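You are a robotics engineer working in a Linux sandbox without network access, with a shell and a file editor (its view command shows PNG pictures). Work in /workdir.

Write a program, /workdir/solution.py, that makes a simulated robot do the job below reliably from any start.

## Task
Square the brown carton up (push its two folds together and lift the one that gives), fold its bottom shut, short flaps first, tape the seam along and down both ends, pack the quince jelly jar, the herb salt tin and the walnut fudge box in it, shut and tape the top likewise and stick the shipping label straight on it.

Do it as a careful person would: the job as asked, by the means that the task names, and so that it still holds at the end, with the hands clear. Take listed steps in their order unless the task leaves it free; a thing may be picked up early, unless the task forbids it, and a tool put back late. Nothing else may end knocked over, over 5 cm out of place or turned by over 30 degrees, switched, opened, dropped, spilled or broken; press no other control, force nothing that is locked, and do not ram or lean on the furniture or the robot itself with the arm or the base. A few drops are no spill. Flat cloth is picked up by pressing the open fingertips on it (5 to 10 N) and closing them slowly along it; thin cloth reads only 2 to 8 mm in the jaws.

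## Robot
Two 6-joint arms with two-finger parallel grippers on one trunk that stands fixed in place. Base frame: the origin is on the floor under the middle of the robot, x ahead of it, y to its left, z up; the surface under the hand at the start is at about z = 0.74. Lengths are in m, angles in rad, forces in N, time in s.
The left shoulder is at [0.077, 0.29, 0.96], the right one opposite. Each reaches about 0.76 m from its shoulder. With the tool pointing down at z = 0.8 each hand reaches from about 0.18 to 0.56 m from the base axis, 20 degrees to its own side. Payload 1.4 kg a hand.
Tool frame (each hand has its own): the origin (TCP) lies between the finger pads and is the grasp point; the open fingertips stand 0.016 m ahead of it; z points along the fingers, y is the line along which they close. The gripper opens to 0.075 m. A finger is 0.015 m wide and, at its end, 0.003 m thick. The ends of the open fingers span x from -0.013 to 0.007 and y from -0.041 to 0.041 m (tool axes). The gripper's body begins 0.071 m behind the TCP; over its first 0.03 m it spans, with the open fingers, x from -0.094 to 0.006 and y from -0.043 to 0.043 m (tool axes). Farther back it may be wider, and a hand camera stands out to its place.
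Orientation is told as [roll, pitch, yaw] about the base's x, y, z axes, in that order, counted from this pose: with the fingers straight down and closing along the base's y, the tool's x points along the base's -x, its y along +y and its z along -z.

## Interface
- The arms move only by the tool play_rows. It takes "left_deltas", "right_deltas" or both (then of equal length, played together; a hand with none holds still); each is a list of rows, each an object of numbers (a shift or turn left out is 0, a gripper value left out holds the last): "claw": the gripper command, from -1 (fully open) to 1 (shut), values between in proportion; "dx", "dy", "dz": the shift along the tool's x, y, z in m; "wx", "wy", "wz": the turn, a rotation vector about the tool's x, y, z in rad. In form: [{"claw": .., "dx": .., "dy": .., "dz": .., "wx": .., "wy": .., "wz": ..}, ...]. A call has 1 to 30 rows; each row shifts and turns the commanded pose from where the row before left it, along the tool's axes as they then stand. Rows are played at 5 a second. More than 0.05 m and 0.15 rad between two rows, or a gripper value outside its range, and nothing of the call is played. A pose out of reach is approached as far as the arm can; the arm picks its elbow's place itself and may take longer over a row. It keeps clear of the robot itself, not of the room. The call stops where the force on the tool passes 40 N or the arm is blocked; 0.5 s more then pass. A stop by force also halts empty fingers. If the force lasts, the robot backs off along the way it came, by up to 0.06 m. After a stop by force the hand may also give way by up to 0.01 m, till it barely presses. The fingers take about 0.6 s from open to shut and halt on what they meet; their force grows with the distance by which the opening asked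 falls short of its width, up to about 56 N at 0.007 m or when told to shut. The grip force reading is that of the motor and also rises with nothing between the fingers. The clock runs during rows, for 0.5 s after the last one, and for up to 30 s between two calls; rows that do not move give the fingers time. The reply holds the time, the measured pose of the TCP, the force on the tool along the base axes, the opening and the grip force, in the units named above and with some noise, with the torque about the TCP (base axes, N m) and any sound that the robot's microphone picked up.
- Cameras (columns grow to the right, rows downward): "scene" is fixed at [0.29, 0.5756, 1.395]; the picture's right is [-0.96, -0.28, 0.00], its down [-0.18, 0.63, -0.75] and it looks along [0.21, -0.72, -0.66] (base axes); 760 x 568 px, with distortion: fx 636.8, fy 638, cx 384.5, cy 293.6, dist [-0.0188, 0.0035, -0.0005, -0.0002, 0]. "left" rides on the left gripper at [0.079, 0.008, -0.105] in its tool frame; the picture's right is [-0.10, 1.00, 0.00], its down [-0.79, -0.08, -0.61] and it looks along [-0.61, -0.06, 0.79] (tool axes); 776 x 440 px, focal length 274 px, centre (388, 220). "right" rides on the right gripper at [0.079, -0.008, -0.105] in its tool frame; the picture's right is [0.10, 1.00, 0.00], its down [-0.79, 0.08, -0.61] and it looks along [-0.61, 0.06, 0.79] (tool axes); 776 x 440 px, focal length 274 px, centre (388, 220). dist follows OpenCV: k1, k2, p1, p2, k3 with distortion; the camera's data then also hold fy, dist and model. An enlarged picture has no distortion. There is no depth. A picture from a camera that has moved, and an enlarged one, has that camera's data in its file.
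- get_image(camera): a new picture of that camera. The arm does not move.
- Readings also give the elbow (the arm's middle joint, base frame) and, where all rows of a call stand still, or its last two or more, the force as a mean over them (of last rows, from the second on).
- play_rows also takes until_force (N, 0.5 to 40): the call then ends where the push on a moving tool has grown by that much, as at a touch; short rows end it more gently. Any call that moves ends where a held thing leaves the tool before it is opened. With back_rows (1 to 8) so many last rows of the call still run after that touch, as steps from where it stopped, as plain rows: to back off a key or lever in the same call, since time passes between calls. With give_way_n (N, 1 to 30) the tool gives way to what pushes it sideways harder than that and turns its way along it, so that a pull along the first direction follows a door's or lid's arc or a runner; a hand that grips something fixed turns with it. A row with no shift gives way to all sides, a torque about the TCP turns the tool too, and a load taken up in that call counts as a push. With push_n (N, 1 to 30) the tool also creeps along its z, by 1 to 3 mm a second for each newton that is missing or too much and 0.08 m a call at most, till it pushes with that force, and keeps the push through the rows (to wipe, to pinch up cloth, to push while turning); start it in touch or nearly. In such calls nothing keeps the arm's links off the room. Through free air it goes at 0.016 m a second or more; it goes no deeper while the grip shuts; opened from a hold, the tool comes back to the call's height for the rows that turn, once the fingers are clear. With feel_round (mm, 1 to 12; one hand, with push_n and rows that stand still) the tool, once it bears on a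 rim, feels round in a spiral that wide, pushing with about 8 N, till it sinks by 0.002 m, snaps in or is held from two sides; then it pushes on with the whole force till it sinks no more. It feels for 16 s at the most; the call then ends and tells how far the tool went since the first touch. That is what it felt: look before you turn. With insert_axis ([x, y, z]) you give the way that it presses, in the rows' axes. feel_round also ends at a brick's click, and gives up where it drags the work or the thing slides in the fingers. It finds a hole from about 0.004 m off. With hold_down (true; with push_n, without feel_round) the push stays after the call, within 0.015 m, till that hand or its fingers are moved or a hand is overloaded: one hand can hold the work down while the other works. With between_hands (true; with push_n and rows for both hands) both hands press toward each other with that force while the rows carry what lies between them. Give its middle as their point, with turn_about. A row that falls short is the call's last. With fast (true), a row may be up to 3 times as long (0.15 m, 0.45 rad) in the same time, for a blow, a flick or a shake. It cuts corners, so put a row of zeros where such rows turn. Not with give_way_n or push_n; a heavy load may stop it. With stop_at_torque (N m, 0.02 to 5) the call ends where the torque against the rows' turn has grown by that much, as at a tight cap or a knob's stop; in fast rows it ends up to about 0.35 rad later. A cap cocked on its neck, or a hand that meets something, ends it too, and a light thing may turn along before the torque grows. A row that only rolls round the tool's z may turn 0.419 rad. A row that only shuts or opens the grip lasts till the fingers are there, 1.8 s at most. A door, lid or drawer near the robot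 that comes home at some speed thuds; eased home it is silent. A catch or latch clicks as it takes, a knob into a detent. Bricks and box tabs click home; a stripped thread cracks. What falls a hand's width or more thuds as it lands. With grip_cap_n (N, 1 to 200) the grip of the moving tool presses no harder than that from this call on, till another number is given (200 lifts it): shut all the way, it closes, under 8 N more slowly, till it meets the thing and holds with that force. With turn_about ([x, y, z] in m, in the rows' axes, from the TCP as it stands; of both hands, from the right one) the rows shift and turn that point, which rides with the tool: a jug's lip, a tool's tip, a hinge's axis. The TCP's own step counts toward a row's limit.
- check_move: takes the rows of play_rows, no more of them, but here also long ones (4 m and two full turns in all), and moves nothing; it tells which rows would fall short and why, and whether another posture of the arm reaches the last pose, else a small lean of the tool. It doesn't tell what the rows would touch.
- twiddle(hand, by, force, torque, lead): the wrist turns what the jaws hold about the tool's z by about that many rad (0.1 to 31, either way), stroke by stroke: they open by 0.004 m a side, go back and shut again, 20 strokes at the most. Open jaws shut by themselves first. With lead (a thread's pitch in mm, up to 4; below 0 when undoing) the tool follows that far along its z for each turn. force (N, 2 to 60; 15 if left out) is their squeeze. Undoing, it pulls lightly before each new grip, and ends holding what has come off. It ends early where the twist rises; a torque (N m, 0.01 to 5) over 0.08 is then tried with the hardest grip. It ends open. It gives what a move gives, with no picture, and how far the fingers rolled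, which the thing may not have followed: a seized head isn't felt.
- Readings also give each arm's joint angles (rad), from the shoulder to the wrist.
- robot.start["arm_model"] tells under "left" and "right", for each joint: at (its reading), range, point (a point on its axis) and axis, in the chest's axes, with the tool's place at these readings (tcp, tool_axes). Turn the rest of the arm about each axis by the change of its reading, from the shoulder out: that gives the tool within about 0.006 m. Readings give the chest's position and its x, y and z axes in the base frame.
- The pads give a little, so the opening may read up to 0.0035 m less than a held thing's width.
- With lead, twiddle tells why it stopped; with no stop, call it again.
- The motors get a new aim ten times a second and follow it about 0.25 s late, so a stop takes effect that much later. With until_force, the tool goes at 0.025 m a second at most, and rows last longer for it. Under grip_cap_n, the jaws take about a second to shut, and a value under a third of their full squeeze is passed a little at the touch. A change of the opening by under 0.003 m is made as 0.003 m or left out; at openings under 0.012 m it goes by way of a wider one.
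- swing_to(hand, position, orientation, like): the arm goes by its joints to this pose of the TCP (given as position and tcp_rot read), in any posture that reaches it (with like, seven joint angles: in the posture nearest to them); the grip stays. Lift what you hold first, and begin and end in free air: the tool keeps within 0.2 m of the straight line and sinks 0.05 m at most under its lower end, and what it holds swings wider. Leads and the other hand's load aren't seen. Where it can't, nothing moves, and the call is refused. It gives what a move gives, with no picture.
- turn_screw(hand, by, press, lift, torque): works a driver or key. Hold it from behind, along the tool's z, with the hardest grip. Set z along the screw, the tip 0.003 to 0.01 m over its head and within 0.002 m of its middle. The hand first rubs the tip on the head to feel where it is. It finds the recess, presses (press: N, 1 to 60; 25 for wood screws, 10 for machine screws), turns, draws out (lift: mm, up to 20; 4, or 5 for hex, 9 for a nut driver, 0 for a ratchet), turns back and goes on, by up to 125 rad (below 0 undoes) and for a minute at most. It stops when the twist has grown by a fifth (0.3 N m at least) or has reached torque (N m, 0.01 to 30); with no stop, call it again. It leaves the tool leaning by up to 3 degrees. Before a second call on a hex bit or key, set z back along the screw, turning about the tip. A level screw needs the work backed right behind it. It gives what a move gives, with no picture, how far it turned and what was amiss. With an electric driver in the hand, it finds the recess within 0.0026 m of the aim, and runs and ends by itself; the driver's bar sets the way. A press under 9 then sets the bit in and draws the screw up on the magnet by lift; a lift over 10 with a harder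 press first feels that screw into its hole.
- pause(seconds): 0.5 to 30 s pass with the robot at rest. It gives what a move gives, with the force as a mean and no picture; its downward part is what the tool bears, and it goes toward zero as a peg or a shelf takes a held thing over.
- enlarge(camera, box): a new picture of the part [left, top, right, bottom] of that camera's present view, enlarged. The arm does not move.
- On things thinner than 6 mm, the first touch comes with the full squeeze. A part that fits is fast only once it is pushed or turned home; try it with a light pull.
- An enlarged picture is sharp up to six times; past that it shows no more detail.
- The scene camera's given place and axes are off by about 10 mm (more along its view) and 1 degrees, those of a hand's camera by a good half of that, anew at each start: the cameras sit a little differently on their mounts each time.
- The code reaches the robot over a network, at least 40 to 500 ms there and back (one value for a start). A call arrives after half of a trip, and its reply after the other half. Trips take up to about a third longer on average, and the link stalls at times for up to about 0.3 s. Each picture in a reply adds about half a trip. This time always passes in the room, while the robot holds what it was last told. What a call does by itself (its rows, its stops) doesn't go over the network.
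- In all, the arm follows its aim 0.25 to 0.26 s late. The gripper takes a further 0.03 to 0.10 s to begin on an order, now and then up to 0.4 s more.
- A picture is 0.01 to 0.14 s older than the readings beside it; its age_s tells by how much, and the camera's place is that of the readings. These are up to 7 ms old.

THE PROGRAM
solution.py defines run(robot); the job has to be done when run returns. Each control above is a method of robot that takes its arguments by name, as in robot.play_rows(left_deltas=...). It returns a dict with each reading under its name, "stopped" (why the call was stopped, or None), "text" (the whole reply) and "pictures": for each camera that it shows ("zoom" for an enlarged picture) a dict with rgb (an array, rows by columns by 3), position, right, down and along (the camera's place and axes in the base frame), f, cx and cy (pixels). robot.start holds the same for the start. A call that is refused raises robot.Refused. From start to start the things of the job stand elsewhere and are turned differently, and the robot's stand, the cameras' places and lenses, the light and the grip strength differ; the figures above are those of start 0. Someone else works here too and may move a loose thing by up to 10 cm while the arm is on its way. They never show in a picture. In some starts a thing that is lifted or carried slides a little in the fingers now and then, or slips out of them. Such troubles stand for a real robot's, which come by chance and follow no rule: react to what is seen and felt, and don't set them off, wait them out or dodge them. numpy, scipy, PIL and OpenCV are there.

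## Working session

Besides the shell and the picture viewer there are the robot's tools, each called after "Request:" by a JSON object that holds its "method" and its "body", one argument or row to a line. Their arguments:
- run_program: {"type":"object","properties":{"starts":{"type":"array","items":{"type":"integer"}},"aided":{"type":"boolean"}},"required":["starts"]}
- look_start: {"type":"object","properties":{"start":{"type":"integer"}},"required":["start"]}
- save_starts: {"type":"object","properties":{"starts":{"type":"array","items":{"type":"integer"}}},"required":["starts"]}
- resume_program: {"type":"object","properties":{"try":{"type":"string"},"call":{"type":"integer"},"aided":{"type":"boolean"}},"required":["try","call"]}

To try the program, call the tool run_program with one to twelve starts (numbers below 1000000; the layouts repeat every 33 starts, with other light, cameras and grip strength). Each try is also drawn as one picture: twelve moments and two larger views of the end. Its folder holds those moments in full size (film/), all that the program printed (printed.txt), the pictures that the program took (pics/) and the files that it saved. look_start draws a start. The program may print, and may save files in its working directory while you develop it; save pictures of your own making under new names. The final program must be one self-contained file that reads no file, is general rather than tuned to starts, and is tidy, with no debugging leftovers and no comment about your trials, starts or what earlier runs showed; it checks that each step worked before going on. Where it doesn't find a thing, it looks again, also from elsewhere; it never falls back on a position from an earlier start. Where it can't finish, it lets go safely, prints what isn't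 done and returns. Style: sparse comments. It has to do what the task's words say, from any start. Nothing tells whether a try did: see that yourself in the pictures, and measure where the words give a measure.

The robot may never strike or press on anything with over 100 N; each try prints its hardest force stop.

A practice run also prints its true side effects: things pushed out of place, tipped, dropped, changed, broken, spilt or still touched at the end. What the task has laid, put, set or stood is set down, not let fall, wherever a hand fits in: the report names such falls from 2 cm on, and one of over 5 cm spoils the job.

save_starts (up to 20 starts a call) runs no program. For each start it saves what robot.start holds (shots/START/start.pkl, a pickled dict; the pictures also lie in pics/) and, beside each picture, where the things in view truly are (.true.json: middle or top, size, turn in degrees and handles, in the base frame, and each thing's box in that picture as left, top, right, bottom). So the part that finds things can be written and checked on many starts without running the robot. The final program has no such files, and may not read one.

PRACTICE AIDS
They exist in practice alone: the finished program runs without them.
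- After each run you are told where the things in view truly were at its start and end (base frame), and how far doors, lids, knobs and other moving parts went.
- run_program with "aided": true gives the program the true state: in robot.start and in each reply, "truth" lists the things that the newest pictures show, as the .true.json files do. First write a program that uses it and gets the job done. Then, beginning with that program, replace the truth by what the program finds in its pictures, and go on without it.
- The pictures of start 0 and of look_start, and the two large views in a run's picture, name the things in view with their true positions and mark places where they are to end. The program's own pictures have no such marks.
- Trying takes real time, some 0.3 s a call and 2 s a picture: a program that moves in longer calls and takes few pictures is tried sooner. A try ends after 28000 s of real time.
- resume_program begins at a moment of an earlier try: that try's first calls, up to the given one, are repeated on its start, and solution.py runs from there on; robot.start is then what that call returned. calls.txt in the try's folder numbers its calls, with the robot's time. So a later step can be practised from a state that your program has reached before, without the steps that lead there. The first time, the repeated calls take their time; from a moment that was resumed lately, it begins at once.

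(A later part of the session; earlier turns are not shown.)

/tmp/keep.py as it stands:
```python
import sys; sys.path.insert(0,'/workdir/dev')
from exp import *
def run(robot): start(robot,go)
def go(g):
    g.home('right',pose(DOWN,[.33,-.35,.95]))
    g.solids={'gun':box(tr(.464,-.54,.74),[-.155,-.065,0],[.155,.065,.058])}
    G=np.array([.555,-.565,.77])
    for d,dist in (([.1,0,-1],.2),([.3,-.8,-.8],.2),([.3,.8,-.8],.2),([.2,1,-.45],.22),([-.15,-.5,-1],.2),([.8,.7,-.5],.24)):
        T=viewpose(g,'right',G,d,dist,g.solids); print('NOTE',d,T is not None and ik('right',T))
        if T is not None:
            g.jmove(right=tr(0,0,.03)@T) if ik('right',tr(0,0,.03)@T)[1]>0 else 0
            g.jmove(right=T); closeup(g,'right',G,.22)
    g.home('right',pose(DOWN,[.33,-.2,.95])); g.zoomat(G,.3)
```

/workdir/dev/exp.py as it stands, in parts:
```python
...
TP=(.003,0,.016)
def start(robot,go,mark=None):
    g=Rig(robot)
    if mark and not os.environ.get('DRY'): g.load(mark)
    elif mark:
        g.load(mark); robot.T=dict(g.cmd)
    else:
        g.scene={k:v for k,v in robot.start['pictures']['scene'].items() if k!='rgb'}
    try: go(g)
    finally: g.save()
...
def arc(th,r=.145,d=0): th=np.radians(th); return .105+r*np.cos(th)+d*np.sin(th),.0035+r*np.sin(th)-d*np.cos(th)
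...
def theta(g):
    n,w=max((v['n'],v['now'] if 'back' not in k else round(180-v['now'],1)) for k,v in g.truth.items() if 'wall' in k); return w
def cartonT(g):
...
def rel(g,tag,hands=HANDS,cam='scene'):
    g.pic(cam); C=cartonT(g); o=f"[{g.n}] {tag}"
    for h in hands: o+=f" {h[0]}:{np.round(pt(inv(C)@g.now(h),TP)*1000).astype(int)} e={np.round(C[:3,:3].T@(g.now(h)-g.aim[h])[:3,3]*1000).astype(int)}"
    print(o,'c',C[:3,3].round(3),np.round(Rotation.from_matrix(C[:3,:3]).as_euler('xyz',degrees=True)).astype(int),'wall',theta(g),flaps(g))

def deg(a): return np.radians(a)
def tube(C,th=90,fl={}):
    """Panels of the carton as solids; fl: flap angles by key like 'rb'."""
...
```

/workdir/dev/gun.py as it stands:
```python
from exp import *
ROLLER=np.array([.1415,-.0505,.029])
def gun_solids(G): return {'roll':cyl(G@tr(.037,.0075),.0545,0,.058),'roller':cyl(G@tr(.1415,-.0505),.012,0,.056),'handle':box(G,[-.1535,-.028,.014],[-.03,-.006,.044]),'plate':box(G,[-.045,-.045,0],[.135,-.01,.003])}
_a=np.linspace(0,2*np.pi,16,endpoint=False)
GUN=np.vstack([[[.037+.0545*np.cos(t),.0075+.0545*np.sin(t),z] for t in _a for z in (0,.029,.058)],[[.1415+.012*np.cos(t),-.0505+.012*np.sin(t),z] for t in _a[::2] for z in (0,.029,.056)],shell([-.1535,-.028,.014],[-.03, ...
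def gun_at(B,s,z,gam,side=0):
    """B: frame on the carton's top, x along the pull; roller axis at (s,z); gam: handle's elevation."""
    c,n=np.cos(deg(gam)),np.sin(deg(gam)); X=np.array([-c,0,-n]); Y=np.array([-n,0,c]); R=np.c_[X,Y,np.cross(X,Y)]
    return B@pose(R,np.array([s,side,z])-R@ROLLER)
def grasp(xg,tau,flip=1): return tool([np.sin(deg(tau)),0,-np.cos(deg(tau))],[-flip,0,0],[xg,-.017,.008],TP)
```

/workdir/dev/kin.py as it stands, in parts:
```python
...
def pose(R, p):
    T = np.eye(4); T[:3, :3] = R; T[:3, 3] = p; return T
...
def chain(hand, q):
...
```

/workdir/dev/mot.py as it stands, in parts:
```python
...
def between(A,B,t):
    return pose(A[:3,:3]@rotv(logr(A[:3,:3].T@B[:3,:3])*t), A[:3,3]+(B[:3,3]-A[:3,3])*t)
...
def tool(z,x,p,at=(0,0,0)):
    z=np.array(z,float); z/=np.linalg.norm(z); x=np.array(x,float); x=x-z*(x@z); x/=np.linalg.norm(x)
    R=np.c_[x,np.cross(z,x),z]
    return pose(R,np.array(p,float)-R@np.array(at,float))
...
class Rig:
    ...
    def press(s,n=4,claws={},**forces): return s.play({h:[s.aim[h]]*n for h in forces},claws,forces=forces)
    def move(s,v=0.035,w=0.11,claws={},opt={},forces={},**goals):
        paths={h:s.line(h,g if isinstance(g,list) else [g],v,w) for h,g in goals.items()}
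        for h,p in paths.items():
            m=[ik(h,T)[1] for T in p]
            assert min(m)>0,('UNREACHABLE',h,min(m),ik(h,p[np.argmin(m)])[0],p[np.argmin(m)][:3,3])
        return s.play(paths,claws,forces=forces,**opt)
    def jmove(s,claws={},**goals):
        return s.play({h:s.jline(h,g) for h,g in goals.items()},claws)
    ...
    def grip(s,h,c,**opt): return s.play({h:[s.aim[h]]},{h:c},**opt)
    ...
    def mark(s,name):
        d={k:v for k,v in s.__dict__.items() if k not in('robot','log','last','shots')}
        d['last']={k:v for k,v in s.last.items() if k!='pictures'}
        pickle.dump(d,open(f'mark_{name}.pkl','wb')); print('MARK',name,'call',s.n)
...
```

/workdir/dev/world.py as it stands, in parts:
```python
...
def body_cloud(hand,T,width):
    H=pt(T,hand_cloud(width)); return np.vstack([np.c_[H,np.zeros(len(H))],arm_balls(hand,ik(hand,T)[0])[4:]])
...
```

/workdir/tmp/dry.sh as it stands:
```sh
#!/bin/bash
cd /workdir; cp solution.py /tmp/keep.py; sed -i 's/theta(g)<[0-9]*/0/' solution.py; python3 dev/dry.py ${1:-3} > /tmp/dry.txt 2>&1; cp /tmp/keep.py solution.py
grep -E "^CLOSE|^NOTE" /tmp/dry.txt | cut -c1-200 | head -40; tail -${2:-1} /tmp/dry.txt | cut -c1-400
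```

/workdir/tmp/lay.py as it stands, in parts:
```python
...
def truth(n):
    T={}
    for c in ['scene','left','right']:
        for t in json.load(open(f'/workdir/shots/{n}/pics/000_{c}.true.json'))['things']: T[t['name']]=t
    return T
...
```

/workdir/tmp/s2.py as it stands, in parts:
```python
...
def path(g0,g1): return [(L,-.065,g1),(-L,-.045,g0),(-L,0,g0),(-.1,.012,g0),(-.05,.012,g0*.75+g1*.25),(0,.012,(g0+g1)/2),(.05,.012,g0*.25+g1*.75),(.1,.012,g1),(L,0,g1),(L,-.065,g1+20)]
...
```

```bash
cd /workdir
cat >> dev/exp.py <<'E'

DRY=bool(os.environ.get('DRY'))
def need(ok,what):
    if not DRY and not ok: raise SystemExit('FAILED '+what)
def seen(g,C): return C if DRY else cartonT(g)
def flap(g,k):
    n={'l':'left','r':'right','f':'front','b':'back'}[k[0]]+(' bottom' if k[1]=='b' else ' top')+' flap'; return g.truth[n]['now']
def upright(x,y,yaw,flipped=True):
    """Carton frame of a squared carton standing at x,y; yaw = pull direction (toward its left end)."""
    if flipped: return pose(rz(deg(yaw)),[x,y,.74])@pose(np.array([[-1,0,0],[0,0,-1],[0,-1,0.]]),[0,.076,.1265])
E
sed -i 's/    try: go(g)/    try: go(g)\n    except SystemExit as e: print(e)/' dev/exp.py
cat > solution.py <<'E'
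import sys; sys.path.insert(0,'/workdir/dev')
from exp import *
def run(robot): start(robot,go,'/workdir/runs/029_start3/mark_end.pkl')
def go(g):
    C=cartonT(g); ex=C[:3,0]; ey=C[:3,1]; g.solids=tube(C,57)
    g.move(right=tr(*(ex*.02+ez*.01))@g.aim['right'],v=.015); g.press(left=0*ez)
    g.move(left=tr(*(-ey*.03+ez*.03))@g.aim['left'],right=tr(*(ex*.03-ey*.05+ez*.03))@g.aim['right']); rel(g,'free'); C=seen(g,C); th=theta(g)
    back=lambda th:tr(.145*np.cos(deg(th)),0,.0035+.145*np.sin(deg(th))+.00175)
    a=deg(55); H=lambda d:tool([np.sin(a),np.cos(a),0],[-1,1,0],[-.03,-.1265+d,0],TP)
    g.jmove(left=C@back(th)@H(-.025),claws={'left':0}); g.move(left=C@back(th)@H(.028),v=.015); g.grip('left',1); rel(g,'gripped',('left',)); g.pic('left')
    K=C@back(th); U=upright(.47,-.2,135)@back(90); g.solids={}
    def carry(t,up): 
        T=between(K,U,t); P=pt(T@inv(back(th)),[[x,y,z] for x,z in ((-.105,0),(.105,0),(.105+.145*np.cos(deg(th)),.13),(-.105+.145*np.cos(deg(th)),.13)) for y in (-.1265,.1265)])
        return tr(z=.74+up-P[:,2].min())@T@H(.028)
    g.move(left=[carry(t,.025) for t in np.linspace(0,.5,5)],right=pose(rpy([0,-.5,0]),[.33,-.42,.98]),v=.025,w=.08); rel(g,'half',('left',))
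    g.move(left=[carry(t,.025) for t in np.linspace(.5,1,5)],v=.025,w=.08); rel(g,'over',('left',))
    g.move(left=carry(1,0),v=.008); rel(g,'stands',('left',)); g.mark('stands')
    C=seen(g,U@inv(back(th))); K=C@back(th)
    def F(th,d): return K@inv(back(th))@tool([1,1.1,0],[-1,1,0],[.06,-.1265+d,.00175],TP)
    g.solids=tube(C,th)
    g.jmove(right=F(th,-.03),claws={'right':0}); g.move(right=F(th,.022),v=.015); g.grip('right',1); rel(g,'both'); g.solids={}
    for a,b in ((th,100),(100,140),(140,88)):
        g.move(right=[F(t,.022) for t in np.linspace(a,b,8)],v=.02); rel(g,f'shear {b}')
    g.grip('right',0); rel(g,'released'); g.move(right=F(88,-.03)); g.mark('square')
E
bash tmp/dry.sh
```

```text
CLOSE 32 {'l-fb': -1, 'r-rb': 1}
CLOSE 33 {'l-bb': 2}
CLOSE 34 {'l-bb': 3}
CLOSE 36 {'l-slab': -65}
CLOSE 37 {'l-slab': -59}
CLOSE 38 {'l-slab': -25, 'l-bb': 0}
CLOSE 41 {'l-slab': -21}
CLOSE 47 {'l-bb': -2}
CLOSE 48 {'l-bb': -2}
CLOSE 49 {'l-bb': -2, 'r-fb': -2}
dry ok 35.099999999999994
```

```bash
cd /workdir; sed -i 's/a=deg(55)/a=deg(68)/; s/return tr(z=.74+up-P\[:,2\].min())@T@H(.028)/return tr(x=.04*np.sin(np.pi*t),z=.74+up-P[:,2].min())@T@H(.028)/; s/H(-.025)/H(-.018)/' solution.py; bash tmp/dry.sh
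```

```text
CLOSE 32 {'l-fb': -1, 'r-rb': 1}
CLOSE 33 {'l-bb': 2}
CLOSE 34 {'l-bb': 3}
CLOSE 36 {'l-slab': -35, 'l-bb': 6, 'l-lb': -1}
CLOSE 37 {'l-slab': -31, 'l-bb': 4, 'l-lb': 6}
CLOSE 38 {'l-slab': -2, 'l-bb': 0, 'l-lb': 5}
CLOSE 41 {'l-slab': 1}
CLOSE 47 {'l-bb': -2, 'l-lb': 5}
CLOSE 48 {'l-bb': -2, 'l-lb': 5}
CLOSE 49 {'l-bb': -2, 'l-lb': 5, 'r-fb': -2}
dry ok 35.5
```

```bash
cd /workdir; cat > tmp/s3.py <<'E'
import sys; sys.path[:0]=['/workdir/dev','/workdir/tmp']
from gun import *
C=pose(rz(deg(-89)),[.452,-.164,.74]); back=lambda th:tr(.145*np.cos(deg(th)),0,.0035+.145*np.sin(deg(th))+.00175)
for a in (45,55,68,80):
    T=C@back(58)@tool([np.sin(deg(a)),np.cos(deg(a)),0],[-1,1,0],[-.03,-.1265+.028,0],TP); q,m=ik('left',T); P=body_cloud('left',T,0); d=sdf(SLAB,P[:,:3])-P[:,3]
    print(a,q.round(2),round(m,2),P[d.argmin()].round(3),d.min().round(3),chain('left',q)[1][2:5].round(2).tolist())
E
python3 tmp/s3.py
```

```text
45 [ 1.27  1.05  1.85 -1.33  2.07 -1.57] 0.21 [ 0.163 -0.033  0.9    0.04 ] -0.036 [[0.13, 0.06, 1.09], [0.17, -0.05, 0.87], [0.19, -0.12, 0.87]]
55 [ 1.21  1.02  1.95 -1.4   1.84 -1.57] 0.14 [ 0.178 -0.01   0.901  0.04 ] -0.025 [[0.15, 0.07, 1.1], [0.18, -0.02, 0.87], [0.21, -0.09, 0.87]]
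68 [ 1.11  0.99  2.02 -1.45  1.51 -1.57] 0.09 [0.201 0.015 0.902 0.04 ] -0.001 [[0.17, 0.08, 1.1], [0.21, 0.0, 0.87], [0.24, -0.06, 0.87]]
80 [ 1.01  0.99  2.03 -1.45  1.21 -1.57] 0.08 [0.228 0.031 0.902 0.04 ] 0.025 [[0.19, 0.1, 1.1], [0.23, 0.02, 0.87], [0.27, -0.04, 0.87]]
```

```bash
cd /workdir
cat > solution.py <<'E'
import sys; sys.path.insert(0,'/workdir/dev')
from exp import *
def run(robot): start(robot,go,'/workdir/runs/029_start3/mark_end.pkl')
def go(g):
    C=cartonT(g); ex=C[:3,0]; ey=C[:3,1]; g.solids=tube(C,57)
    g.move(right=tr(*(ex*.03+ez*.01))@g.aim['right'],v=.015); g.press(left=0*ez)
    g.move(left=tr(*(-ey*.03+ez*.03))@g.aim['left'],right=tr(*(ex*.09-ey*.04+ez*.03))@g.aim['right']); rel(g,'free'); C=seen(g,C); th=theta(g)
    def L(d,up=0): return C@tool([.9,.5,-1],[-1,-.5,0],[-.105+.07*np.cos(deg(th))-.007+d,0,.005+.07*np.sin(deg(th))+up],TP)
    g.move(left=[tr(-.02,.04,.1)@g.aim['left'],L(-.03,.06),L(-.012)]); g.solids={}; g.move(left=L(.075),v=.015); g.move(left=L(.05,.04)); rel(g,'pushed',('left',))
    C=seen(g,tr(*(ex*.075))@C); th=theta(g); ex=C[:3,0]; ey=C[:3,1]; g.solids=tube(C,th)
    def P(y,z): return C@tool([.7,.75,-1],[-1,0,0],[.0,y,z],TP)
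    def R(t,out=0,up=0,y=-.06):
        a=np.radians(np.interp(t,[50,100],[40,22])); x,z=arc(t,.128,d=.0035)
        return C@tool([-np.sin(a),0,-np.cos(a)],[0,-1,0],[x+out,y,z+up],(.003,-.0375,.011))
    g.move(left=[tr(-.13,0,.02)@g.aim['left'],P(-.15,.05),P(-.115,.012)],right=R(th,.015)); g.solids={}
    g.move(left=P(-.113,.004),v=.005,forces={'left':-8*ez+ey}); rel(g,'pin')
    g.move(right=[R(t) for t in np.linspace(th,141,12)],v=.02,w=.1,forces={'right':-1.5*ex}); rel(g,'over'); need(theta(g)>130,'overbend')
    g.move(right=[R(t,.003) for t in np.linspace(141,86,8)]+[R(86,.015,.01)],v=.02,forces={'right':0*ez}); g.press(left=0*ez)
    g.move(left=P(-.15,.05),right=R(86,.03,.03)); rel(g,'square'); g.mark('square')
    C=seen(g,C); th=theta(g); need(abs(th-90)<12,'square'); g.solids=tube(C,th); ex=C[:3,0]
    def S(h,out,up=0):
        s=SIDE[h]; return C@tool([-s,.45,-.75],[s,-.5,-1],[s*(.1085+.003+out)+.0725*np.cos(deg(th)),-.07,.076+up],TP)
    g.jmove(left=S('left',.05,.05),right=S('right',.05,.05),claws={'right':1}); g.move(left=S('left',.01),right=S('right',.01)); g.solids={}; g.at['right']=np.array(TP)
    g.move(left=S('left',0),right=S('right',0),v=.005,forces={'left':3*ex,'right':-3*ex}); rel(g,'squeezed')
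    for up in (.04,.08,.12,.15):
        g.move(left=S('left',0,up),right=S('right',0,up),v=.012,forces={'left':3*ex+.6*ez,'right':-3*ex+.6*ez}); rel(g,f'up {up}')
    g.mark('hang')
E
bash tmp/dry.sh
```

```text
CLOSE 32 {'l-fb': -1, 'r-rb': 2}
CLOSE 33 {'l-bb': 2}
AssertionError: ('UNREACHABLE', 'right', np.float64(-0.04052885795248096), array([-0.6375,  0.6695,  1.3053,  1.5765,  1.0696, -0.7348]), array([ 0.3408, -0.4408,  0.9243]))
```

```bash
cd /workdir; cat solution.py; ls dev tmp runs
```

```text
import sys; sys.path.insert(0,'/workdir/dev')
from exp import *
def run(robot): start(robot,go,'/workdir/runs/029_start3/mark_end.pkl')
def go(g):
    C=cartonT(g); ex=C[:3,0]; ey=C[:3,1]; g.solids=tube(C,57)
    g.move(right=tr(*(ex*.03+ez*.01))@g.aim['right'],v=.015); g.press(left=0*ez)
    g.move(left=tr(*(-ey*.03+ez*.03))@g.aim['left'],right=tr(*(ex*.09-ey*.04+ez*.03))@g.aim['right']); rel(g,'free'); C=seen(g,C); th=theta(g)
    def L(d,up=0): return C@tool([.9,.5,-1],[-1,-.5,0],[-.105+.07*np.cos(deg(th))-.007+d,0,.005+.07*np.sin(deg(th))+up],TP)
    g.move(left=[tr(-.02,.04,.1)@g.aim['left'],L(-.03,.06),L(-.012)]); g.solids={}; g.move(left=L(.075),v=.015); g.move(left=L(.05,.04)); rel(g,'pushed',('left',))
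    C=seen(g,tr(*(ex*.075))@C); th=theta(g); ex=C[:3,0]; ey=C[:3,1]; g.solids=tube(C,th)
    def P(y,z): return C@tool([.7,.75,-1],[-1,0,0],[.0,y,z],TP)
    def R(t,out=0,up=0,y=-.06):
        a=np.radians(np.interp(t,[50,100],[40,22])); x,z=arc(t,.128,d=.0035)
        return C@tool([-np.sin(a),0,-np.cos(a)],[0,-1,0],[x+out,y,z+up],(.003,-.0375,.011))
    g.move(left=[tr(-.13,0,.02)@g.aim['left'],P(-.15,.05),P(-.115,.012)],right=R(th,.015)); g.solids={}
    g.move(left=P(-.113,.004),v=.005,forces={'left':-8*ez+ey}); rel(g,'pin')
    g.move(right=[R(t) for t in np.linspace(th,141,12)],v=.02,w=.1,forces={'right':-1.5*ex}); rel(g,'over'); need(theta(g)>130,'overbend')
    g.move(right=[R(t,.003) for t in np.linspace(141,86,8)]+[R(86,.015,.01)],v=.02,forces={'right':0*ez}); g.press(left=0*ez)
    g.move(left=P(-.15,.05),right=R(86,.03,.03)); rel(g,'square'); g.mark('square')
    C=seen(g,C); th=theta(g); need(abs(th-90)<12,'square'); g.solids=tube(C,th); ex=C[:3,0]
    def S(h,out,up=0):
        s=SIDE[h]; return C@tool([-s,.45,-.75],[s,-.5,-1],[s*(.1085+.003+out)+.0725*np.cos(deg(th)),-.07,.076+up],TP)
    g.jmove(left=S('left',.05,.05),right=S('right',.05,.05),claws={'right':1}); g.move(left=S('left',.01),right=S('right',.01)); g.solids={}; g.at['right']=np.array(TP)
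    g.move(left=S('left',0),right=S('right',0),v=.005,forces={'left':3*ex,'right':-3*ex}); rel(g,'squeezed')
    for up in (.04,.08,.12,.15):
        g.move(left=S('left',0,up),right=S('right',0,up),v=.012,forces={'left':3*ex+.6*ez,'right':-3*ex+.6*ez}); rel(g,f'up {up}')
    g.mark('hang')
dev:
__pycache__
cal3.pkl
col.py
dry.py
exp.py
gun.py
kin.py
mot.py
vis.py
world.py

runs:
003_start2
004_start3
005_start3
006_start3
007_start3
008_start3
009_start3
010_start3
011_start3
012_start3
013_start3
014_start3
015_start3
016_start3
017_start3
018_start3
019_start3
020_start3
021_start3
022_start3
023_start3
024_start3
025_start3
026_start3
027_start3
028_start3
029_start3
030_start3
031_start3
032_start3

tmp:
a.png
b.png
ba.py
carve.py
carve2.py
dry.sh
fit.py
g1.py
k.py
k2.py
lay.py
lg.py
mont.py
p1.py
p2.py
s1.py
s2.py
s3.py
t1.py
t2.py
t3.py
t4.py
t5.py
```

```bash
cd /workdir; cat dev/kin.py dev/mot.py
```

```text
import numpy as np
from scipy.spatial.transform import Rotation
SIDE = {'left': -1.0, 'right': 1.0}
LO = np.array([-2.583, -1.536, 0.035, -1.536, 0.035, -2.059])
HI = np.array([3.019, 2.059, 3.054, 1.536, 3.107, 2.059])
UPPER, FORE, BEND, WRIST = 0.264, 0.2523, 0.2402, 0.0737
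TIP = np.array([0.0442, 0.0, 0.1665])
DOWN = np.diag([-1.0, 1.0, -1.0])
def rx(a):
    c, s = np.cos(a), np.sin(a); return np.array([[1, 0, 0], [0, c, -s], [0, s, c]])
def ry(a):
    c, s = np.cos(a), np.sin(a); return np.array([[c, 0, s], [0, 1, 0], [-s, 0, c]])
def rz(a):
    c, s = np.cos(a), np.sin(a); return np.array([[c, -s, 0], [s, c, 0], [0, 0, 1]])
def rotv(v): return Rotation.from_rotvec(v).as_matrix()
def logr(R): return Rotation.from_matrix(R).as_rotvec()
def pose(R, p):
    T = np.eye(4); T[:3, :3] = R; T[:3, 3] = p; return T
def inv(T): return pose(T[:3, :3].T, -T[:3, :3].T @ T[:3, 3])
def rpy(r): return rz(r[2]) @ ry(r[1]) @ rx(r[0]) @ DOWN
def chain(hand, q):
    s = SIDE[hand]
    H = rz(s * q[0]); base = np.array([0.06, -0.3 * s, 0.96])
    sh = base + H[:, 0] * 0.02
    el = sh + H @ ry(q[1])[:, 2] * UPPER
    wr = el + H @ ry(q[1] + q[2] - BEND)[:, 2] * FORE
    F = H @ ry(q[1] + q[2] + q[3])
    p6 = wr + F[:, 2] * WRIST
    R = F @ rx(s * (q[4] - np.pi / 2)) @ rz(s * q[5])
    axes = np.array([[0, 0, s], H[:, 1], H[:, 1], H[:, 1], s * F[:, 0], s * R[:, 2]])
    return pose(R, p6 + R @ TIP), np.array([base, sh, el, wr, p6, p6]), axes
def fk(hand, q): return chain(hand, q)[0]
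def jac(hand, q):
    T, pts, ax = chain(hand, q)
    return np.vstack([np.cross(ax, T[:3, 3] - pts).T, ax.T])
def ik(hand, T):
    s = SIDE[hand]; R = T[:3, :3]
    d = T[:3, 3] - R @ TIP - np.array([0.06, -0.3 * s, 0.96])
    psi = np.arctan2(d[1], d[0])
    Q = rz(-psi) @ R
    a = np.arcsin(np.clip(-Q[1, 2], -1, 1)); th = np.arctan2(Q[0, 2], Q[2, 2])
    if th < -0.8: th += 2 * np.pi
    M = rx(-a) @ ry(-th) @ Q
    r = np.hypot(d[0], d[1]) - 0.02 - WRIST * np.sin(th); z = d[2] - WRIST * np.cos(th)
    L = np.hypot(r, z)
    b = np.arccos(np.clip((L * L - UPPER ** 2 - FORE ** 2) / (2 * UPPER * FORE), -1, 1))
    q2 = np.arctan2(r, z) - np.arctan2(FORE * np.sin(b), UPPER + FORE * np.cos(b))
    q = np.array([s * psi, q2, b + BEND, th - q2 - b - BEND, s * a + np.pi / 2, s * np.arctan2(M[1, 0], M[0, 0])])
    margin = min((q - LO).min(), (HI - q).min(), (UPPER + FORE - L) * 10)
    return q, margin
import numpy as np, pickle, os
from kin import *
np.set_printoptions(precision=4,suppress=True,linewidth=220)
HANDS=('left','right')
KP=np.array([80,80,80,10,10,10.])
FRIC=np.array([.005,.019,.016,.012,.011,.009])
_x=pickle.load(open('/workdir/dev/cal3.pkl','rb'))
CAL3={h:(_x[k:k+6],_x[k+6:k+9],_x[k+9:k+12]) for h,k in (('left',0),('right',12))}
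def between(A,B,t):
    return pose(A[:3,:3]@rotv(logr(A[:3,:3].T@B[:3,:3])*t), A[:3,3]+(B[:3,3]-A[:3,3])*t)
def gap(A,B): return np.linalg.norm(A[:3,3]-B[:3,3]), np.linalg.norm(logr(A[:3,:3].T@B[:3,:3]))
def tool(z,x,p,at=(0,0,0)):
    z=np.array(z,float); z/=np.linalg.norm(z); x=np.array(x,float); x=x-z*(x@z); x/=np.linalg.norm(x)
    R=np.c_[x,np.cross(z,x),z]
    return pose(R,np.array(p,float)-R@np.array(at,float))
def tr(x=0,y=0,z=0): return pose(np.eye(3),[x,y,z])
def rot(R): return pose(R,[0,0,0])
def pt(T,p): return np.asarray(p,float)@T[:3,:3].T+T[:3,3]
def camT(p):
    u,_,v=np.linalg.svd(np.c_[p['right'],p['down'],p['along']]); return pose(u@v,p['position'])
class Rig:
    def __init__(s,robot,cal=CAL3):
        s.robot=robot; s.n=0; s.log=[]; s.shots=[]
        s.last=robot.start; s.truth={}
        s.note(robot.start)
        s.off={h:cal[h][0] for h in HANDS}; s.mnt={h:pose(rotv(cal[h][2]),cal[h][1]) for h in HANDS}
        s.cmd={};s.aim={};s.lag={};s.bias={};s.extra={};s.force={};s.at={h:np.array([.003,0,.016]) for h in HANDS}
        if 'left_position' in robot.start:
            for h in HANDS: s.sync(h)
    def sync(s,h):
        s.cmd[h]=s.read(h); s.aim[h]=s.now(h); s.lag[h]=np.zeros(6); s.bias[h]=np.zeros(6); s.extra[h]=np.zeros(6); s.force[h]=np.zeros(3)
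    def note(s,r):
        for t in r.get('truth',[]): s.truth[t['name'].replace('brown carton ','')]=dict(t,n=s.n)
        if 'left_position' in r: s.last=r
    def call(s,name,**k):
        r=getattr(s.robot,name)(**k); s.n+=1; s.note(r); return r
    def read(s,h): return pose(rpy(s.last[h+'_tcp_rot']),s.last[h+'_position'])
    def q(s,h): return ik(h,s.read(h))[0]+s.off[h]
    def now(s,h): return fk(h,s.q(h))
    def rec(s,tag):
        s.log.append(dict(n=s.n,tag=tag,cmd=dict(s.cmd),aim=dict(s.aim),lag=dict(s.lag),r={k:v for k,v in s.last.items() if k not in('pictures','truth','arm_model')}))
    def rows(s,h,T,comp):
        q=ik(h,T)[0]; d=q-ik(h,s.aim[h])[0]; s.aim[h]=T
        s.lag[h]=np.clip(s.lag[h]+d/.002,-1,1); s.extra[h]=s.extra[h]*np.exp(-np.abs(d)/.05)
        F=s.force[h]; ff=jac(h,q).T@np.r_[F,np.cross(T[:3,:3]@s.at[h],F)]/KP
        C=fk(h,q-s.off[h]+s.lag[h]*FRIC*comp+s.bias[h]+s.extra[h]+ff); D=inv(s.cmd[h])@C
        v=np.r_[D[:3,3],logr(D[:3,:3])]; k=max(1,np.linalg.norm(v[:3])/.0499,np.linalg.norm(v[3:])/.1499); v/=k
        s.cmd[h]=s.cmd[h]@pose(rotv(v[3:]),v[:3])
        return dict(zip(('dx','dy','dz','wx','wy','wz'),map(float,v)))
    def play(s,paths,claws={},comp=1.0,forces={},**opt):
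        n=max(len(p) for p in paths.values()); F0=dict(s.force)
        if os.environ.get('DRY'):
            import world
            S=world.solids(s.truth); S.update(getattr(s,'solids',{})); w={h:(1-claws[h])*.0375 if h in claws else s.last[h+'_width'] for h in HANDS}; worst={}
            for i in range(n):
                for k,v in world.clearances(S,{h:paths[h][min(i,len(paths[h])-1)] if h in paths else s.aim[h] for h in HANDS},w).items(): worst[k]=min(worst.get(k,1),v)
            bad={k:round(v*1000) for k,v in worst.items() if v<.006}
            if bad: print('CLOSE',s.n+1,bad)
        for a in range(0,n,30):
            rows={}
            for h,p in paths.items():
                out=[]
                for i in range(a,min(n,a+30)):
                    if h in forces: s.force[h]=F0[h]+(np.array(forces[h],float)-F0[h])*(i+1)/n
                    row=s.rows(h,p[min(i,len(p)-1)],comp)
                    if h in claws: row['claw']=float(claws[h])
                    out.append(row)
                rows[h+'_deltas']=out
            t0=s.last.get('time',0); r=s.call('play_rows',**rows,**opt)
            s.rec('play')
            extra=[l for l in r['text'].split('\n') if l.strip() and not any(l.startswith(k) for k in ('time','left_','right_','chest','left joints','right joints','stopped'))]
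            if extra: print('TEXT',s.n,len(out),round(r['time']-t0,1),' / '.join(extra)[:400])
            assert not any('out of reach' in k for k in r),'OUT OF REACH'
            if r['stopped']:
                print('STOP',s.n,r['stopped'])
                for h in paths: s.sync(h)
                return r['stopped']
    def timed(s,P,v,w,ease=True):
        c=np.r_[0,np.cumsum([max(d/v,a/w,1e-6) for d,a in map(gap,P,P[1:])])]
        for n in range(1,999):
            k=np.arange(n); sp=np.minimum(1,np.minimum((k+1)/2,(n-k)**1.5/8)) if ease else np.ones(n)
            if sp.sum()>=c[-1] or (n>=3 and c[-1]<.3): break
        u=np.interp(np.cumsum(sp)/sp.sum()*c[-1],c,np.arange(len(c)))
        return [between(P[min(int(t),len(P)-2)],P[min(int(t),len(P)-2)+1],t-min(int(t),len(P)-2)) for t in u]
    def line(s,h,goals,v=0.035,w=0.11): return s.timed([s.aim[h]]+goals,v,w)
    def jline(s,h,B,v=0.04,w=0.12):
        qa,_=ik(h,s.aim[h]); qb,m=ik(h,B)
        assert m>0,(h,qb,m)
        return s.timed([fk(h,qa+(qb-qa)*t) for t in np.linspace(0,1,30)],v,w)
    def home(s,h,T):
        C=fk(h,ik(h,T)[0]-s.off[h])
        s.call('swing_to',hand=h,position=C[:3,3].tolist(),orientation=Rotation.from_matrix(C[:3,:3]@DOWN).as_euler('xyz').tolist())
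        s.sync(h); s.cmd[h]=C; s.aim[h]=T
    def press(s,n=4,claws={},**forces): return s.play({h:[s.aim[h]]*n for h in forces},claws,forces=forces)
    def move(s,v=0.035,w=0.11,claws={},opt={},forces={},**goals):
        paths={h:s.line(h,g if isinstance(g,list) else [g],v,w) for h,g in goals.items()}
        for h,p in paths.items():
            m=[ik(h,T)[1] for T in p]
            assert min(m)>0,('UNREACHABLE',h,min(m),ik(h,p[np.argmin(m)])[0],p[np.argmin(m)][:3,3])
        return s.play(paths,claws,forces=forces,**opt)
    def jmove(s,claws={},**goals):
        return s.play({h:s.jline(h,g) for h,g in goals.items()},claws)
    def trim(s,*hands,n=2,tol=.002):
        for i in range(n):
            hs=[h for h in hands if gap(s.now(h),s.aim[h])[0]>tol or gap(s.now(h),s.aim[h])[1]>.015]
            if not hs: return
            for h in hs:
                e=ik(h,s.aim[h])[0]-s.q(h); big=np.abs(e)>.002; same=np.sign(e)*s.lag[h]>.9
                s.extra[h]=np.where(big,np.where(same,s.extra[h]+e,0),s.extra[h]); s.lag[h]=np.where(big,np.sign(e),s.lag[h])
            s.play({h:[s.aim[h]]*2 for h in hs})
    def grip(s,h,c,**opt): return s.play({h:[s.aim[h]]},{h:c},**opt)
    def shot(s,cam,p):
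        p=dict(p); T=camT(p)
        if cam!='scene': T=s.now(cam)@s.mnt[cam]@inv(s.read(cam))@T
        p['T']=T; p['cam']=cam; p['n']=s.n; p['hands']={h:s.now(h) for h in HANDS}; p['truth']={k:v for k,v in s.truth.items() if v['n']==s.n}
        s.shots.append(p); return p
    def pic(s,cam): return s.shot(cam,s.call('get_image',camera=cam)['pictures'][cam])
    def zoom(s,cam,box): return s.shot(cam,s.call('enlarge',camera=cam,box=[int(b) for b in box])['pictures']['zoom'])
    def zoomat(s,P,size):
        p=s.scene; X=pt(inv(camT(p)),P); u=X[:2]/X[2]*p['f']+[p['cx'],p['cy']]; w=size/X[2]*p['f']/2
        u=np.clip(u,[w,w*.75],[760-w,568-w*.75])
        return s.zoom('scene',[u[0]-w,u[1]-w*.75,u[0]+w,u[1]+w*.75])
    def show(s,tag,hands=HANDS):
        o=f'[{s.n}] {tag}'
        for h in hands:
            T=s.now(h); C=s.aim[h]
            o+=f' | {h[0]} p={T[:3,3].round(3)} e={np.round((T[:3,3]-C[:3,3])*1000).astype(int)} er={np.round(np.degrees(logr(T[:3,:3]@C[:3,:3].T))).astype(int)} F={np.round(s.last[h+"_force"]).astype(int)} w={s.last[h+"_width"]}'
        print(o)
    def state(s):
        o=''
        for k,t in s.truth.items():
            if t['n']==s.n:
                if 'now' in t: o+=f" {''.join(w[0] for w in k.split())}={t['now']:.0f}"
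                elif k in('brown carton','red tape gun'): o+=f" {k[-6:]}={t['centre']},y{t['yaw']:.0f},t{t['tilt']}"
        print('    ',o)
    def save(s,name='log'):
        pickle.dump((s.log,s.shots),open(name+'.pkl','wb'))
    def mark(s,name):
        d={k:v for k,v in s.__dict__.items() if k not in('robot','log','last','shots')}
        d['last']={k:v for k,v in s.last.items() if k!='pictures'}
        pickle.dump(d,open(f'mark_{name}.pkl','wb')); print('MARK',name,'call',s.n)
    def load(s,path):
        s.__dict__.update(pickle.load(open(path,'rb')))
```

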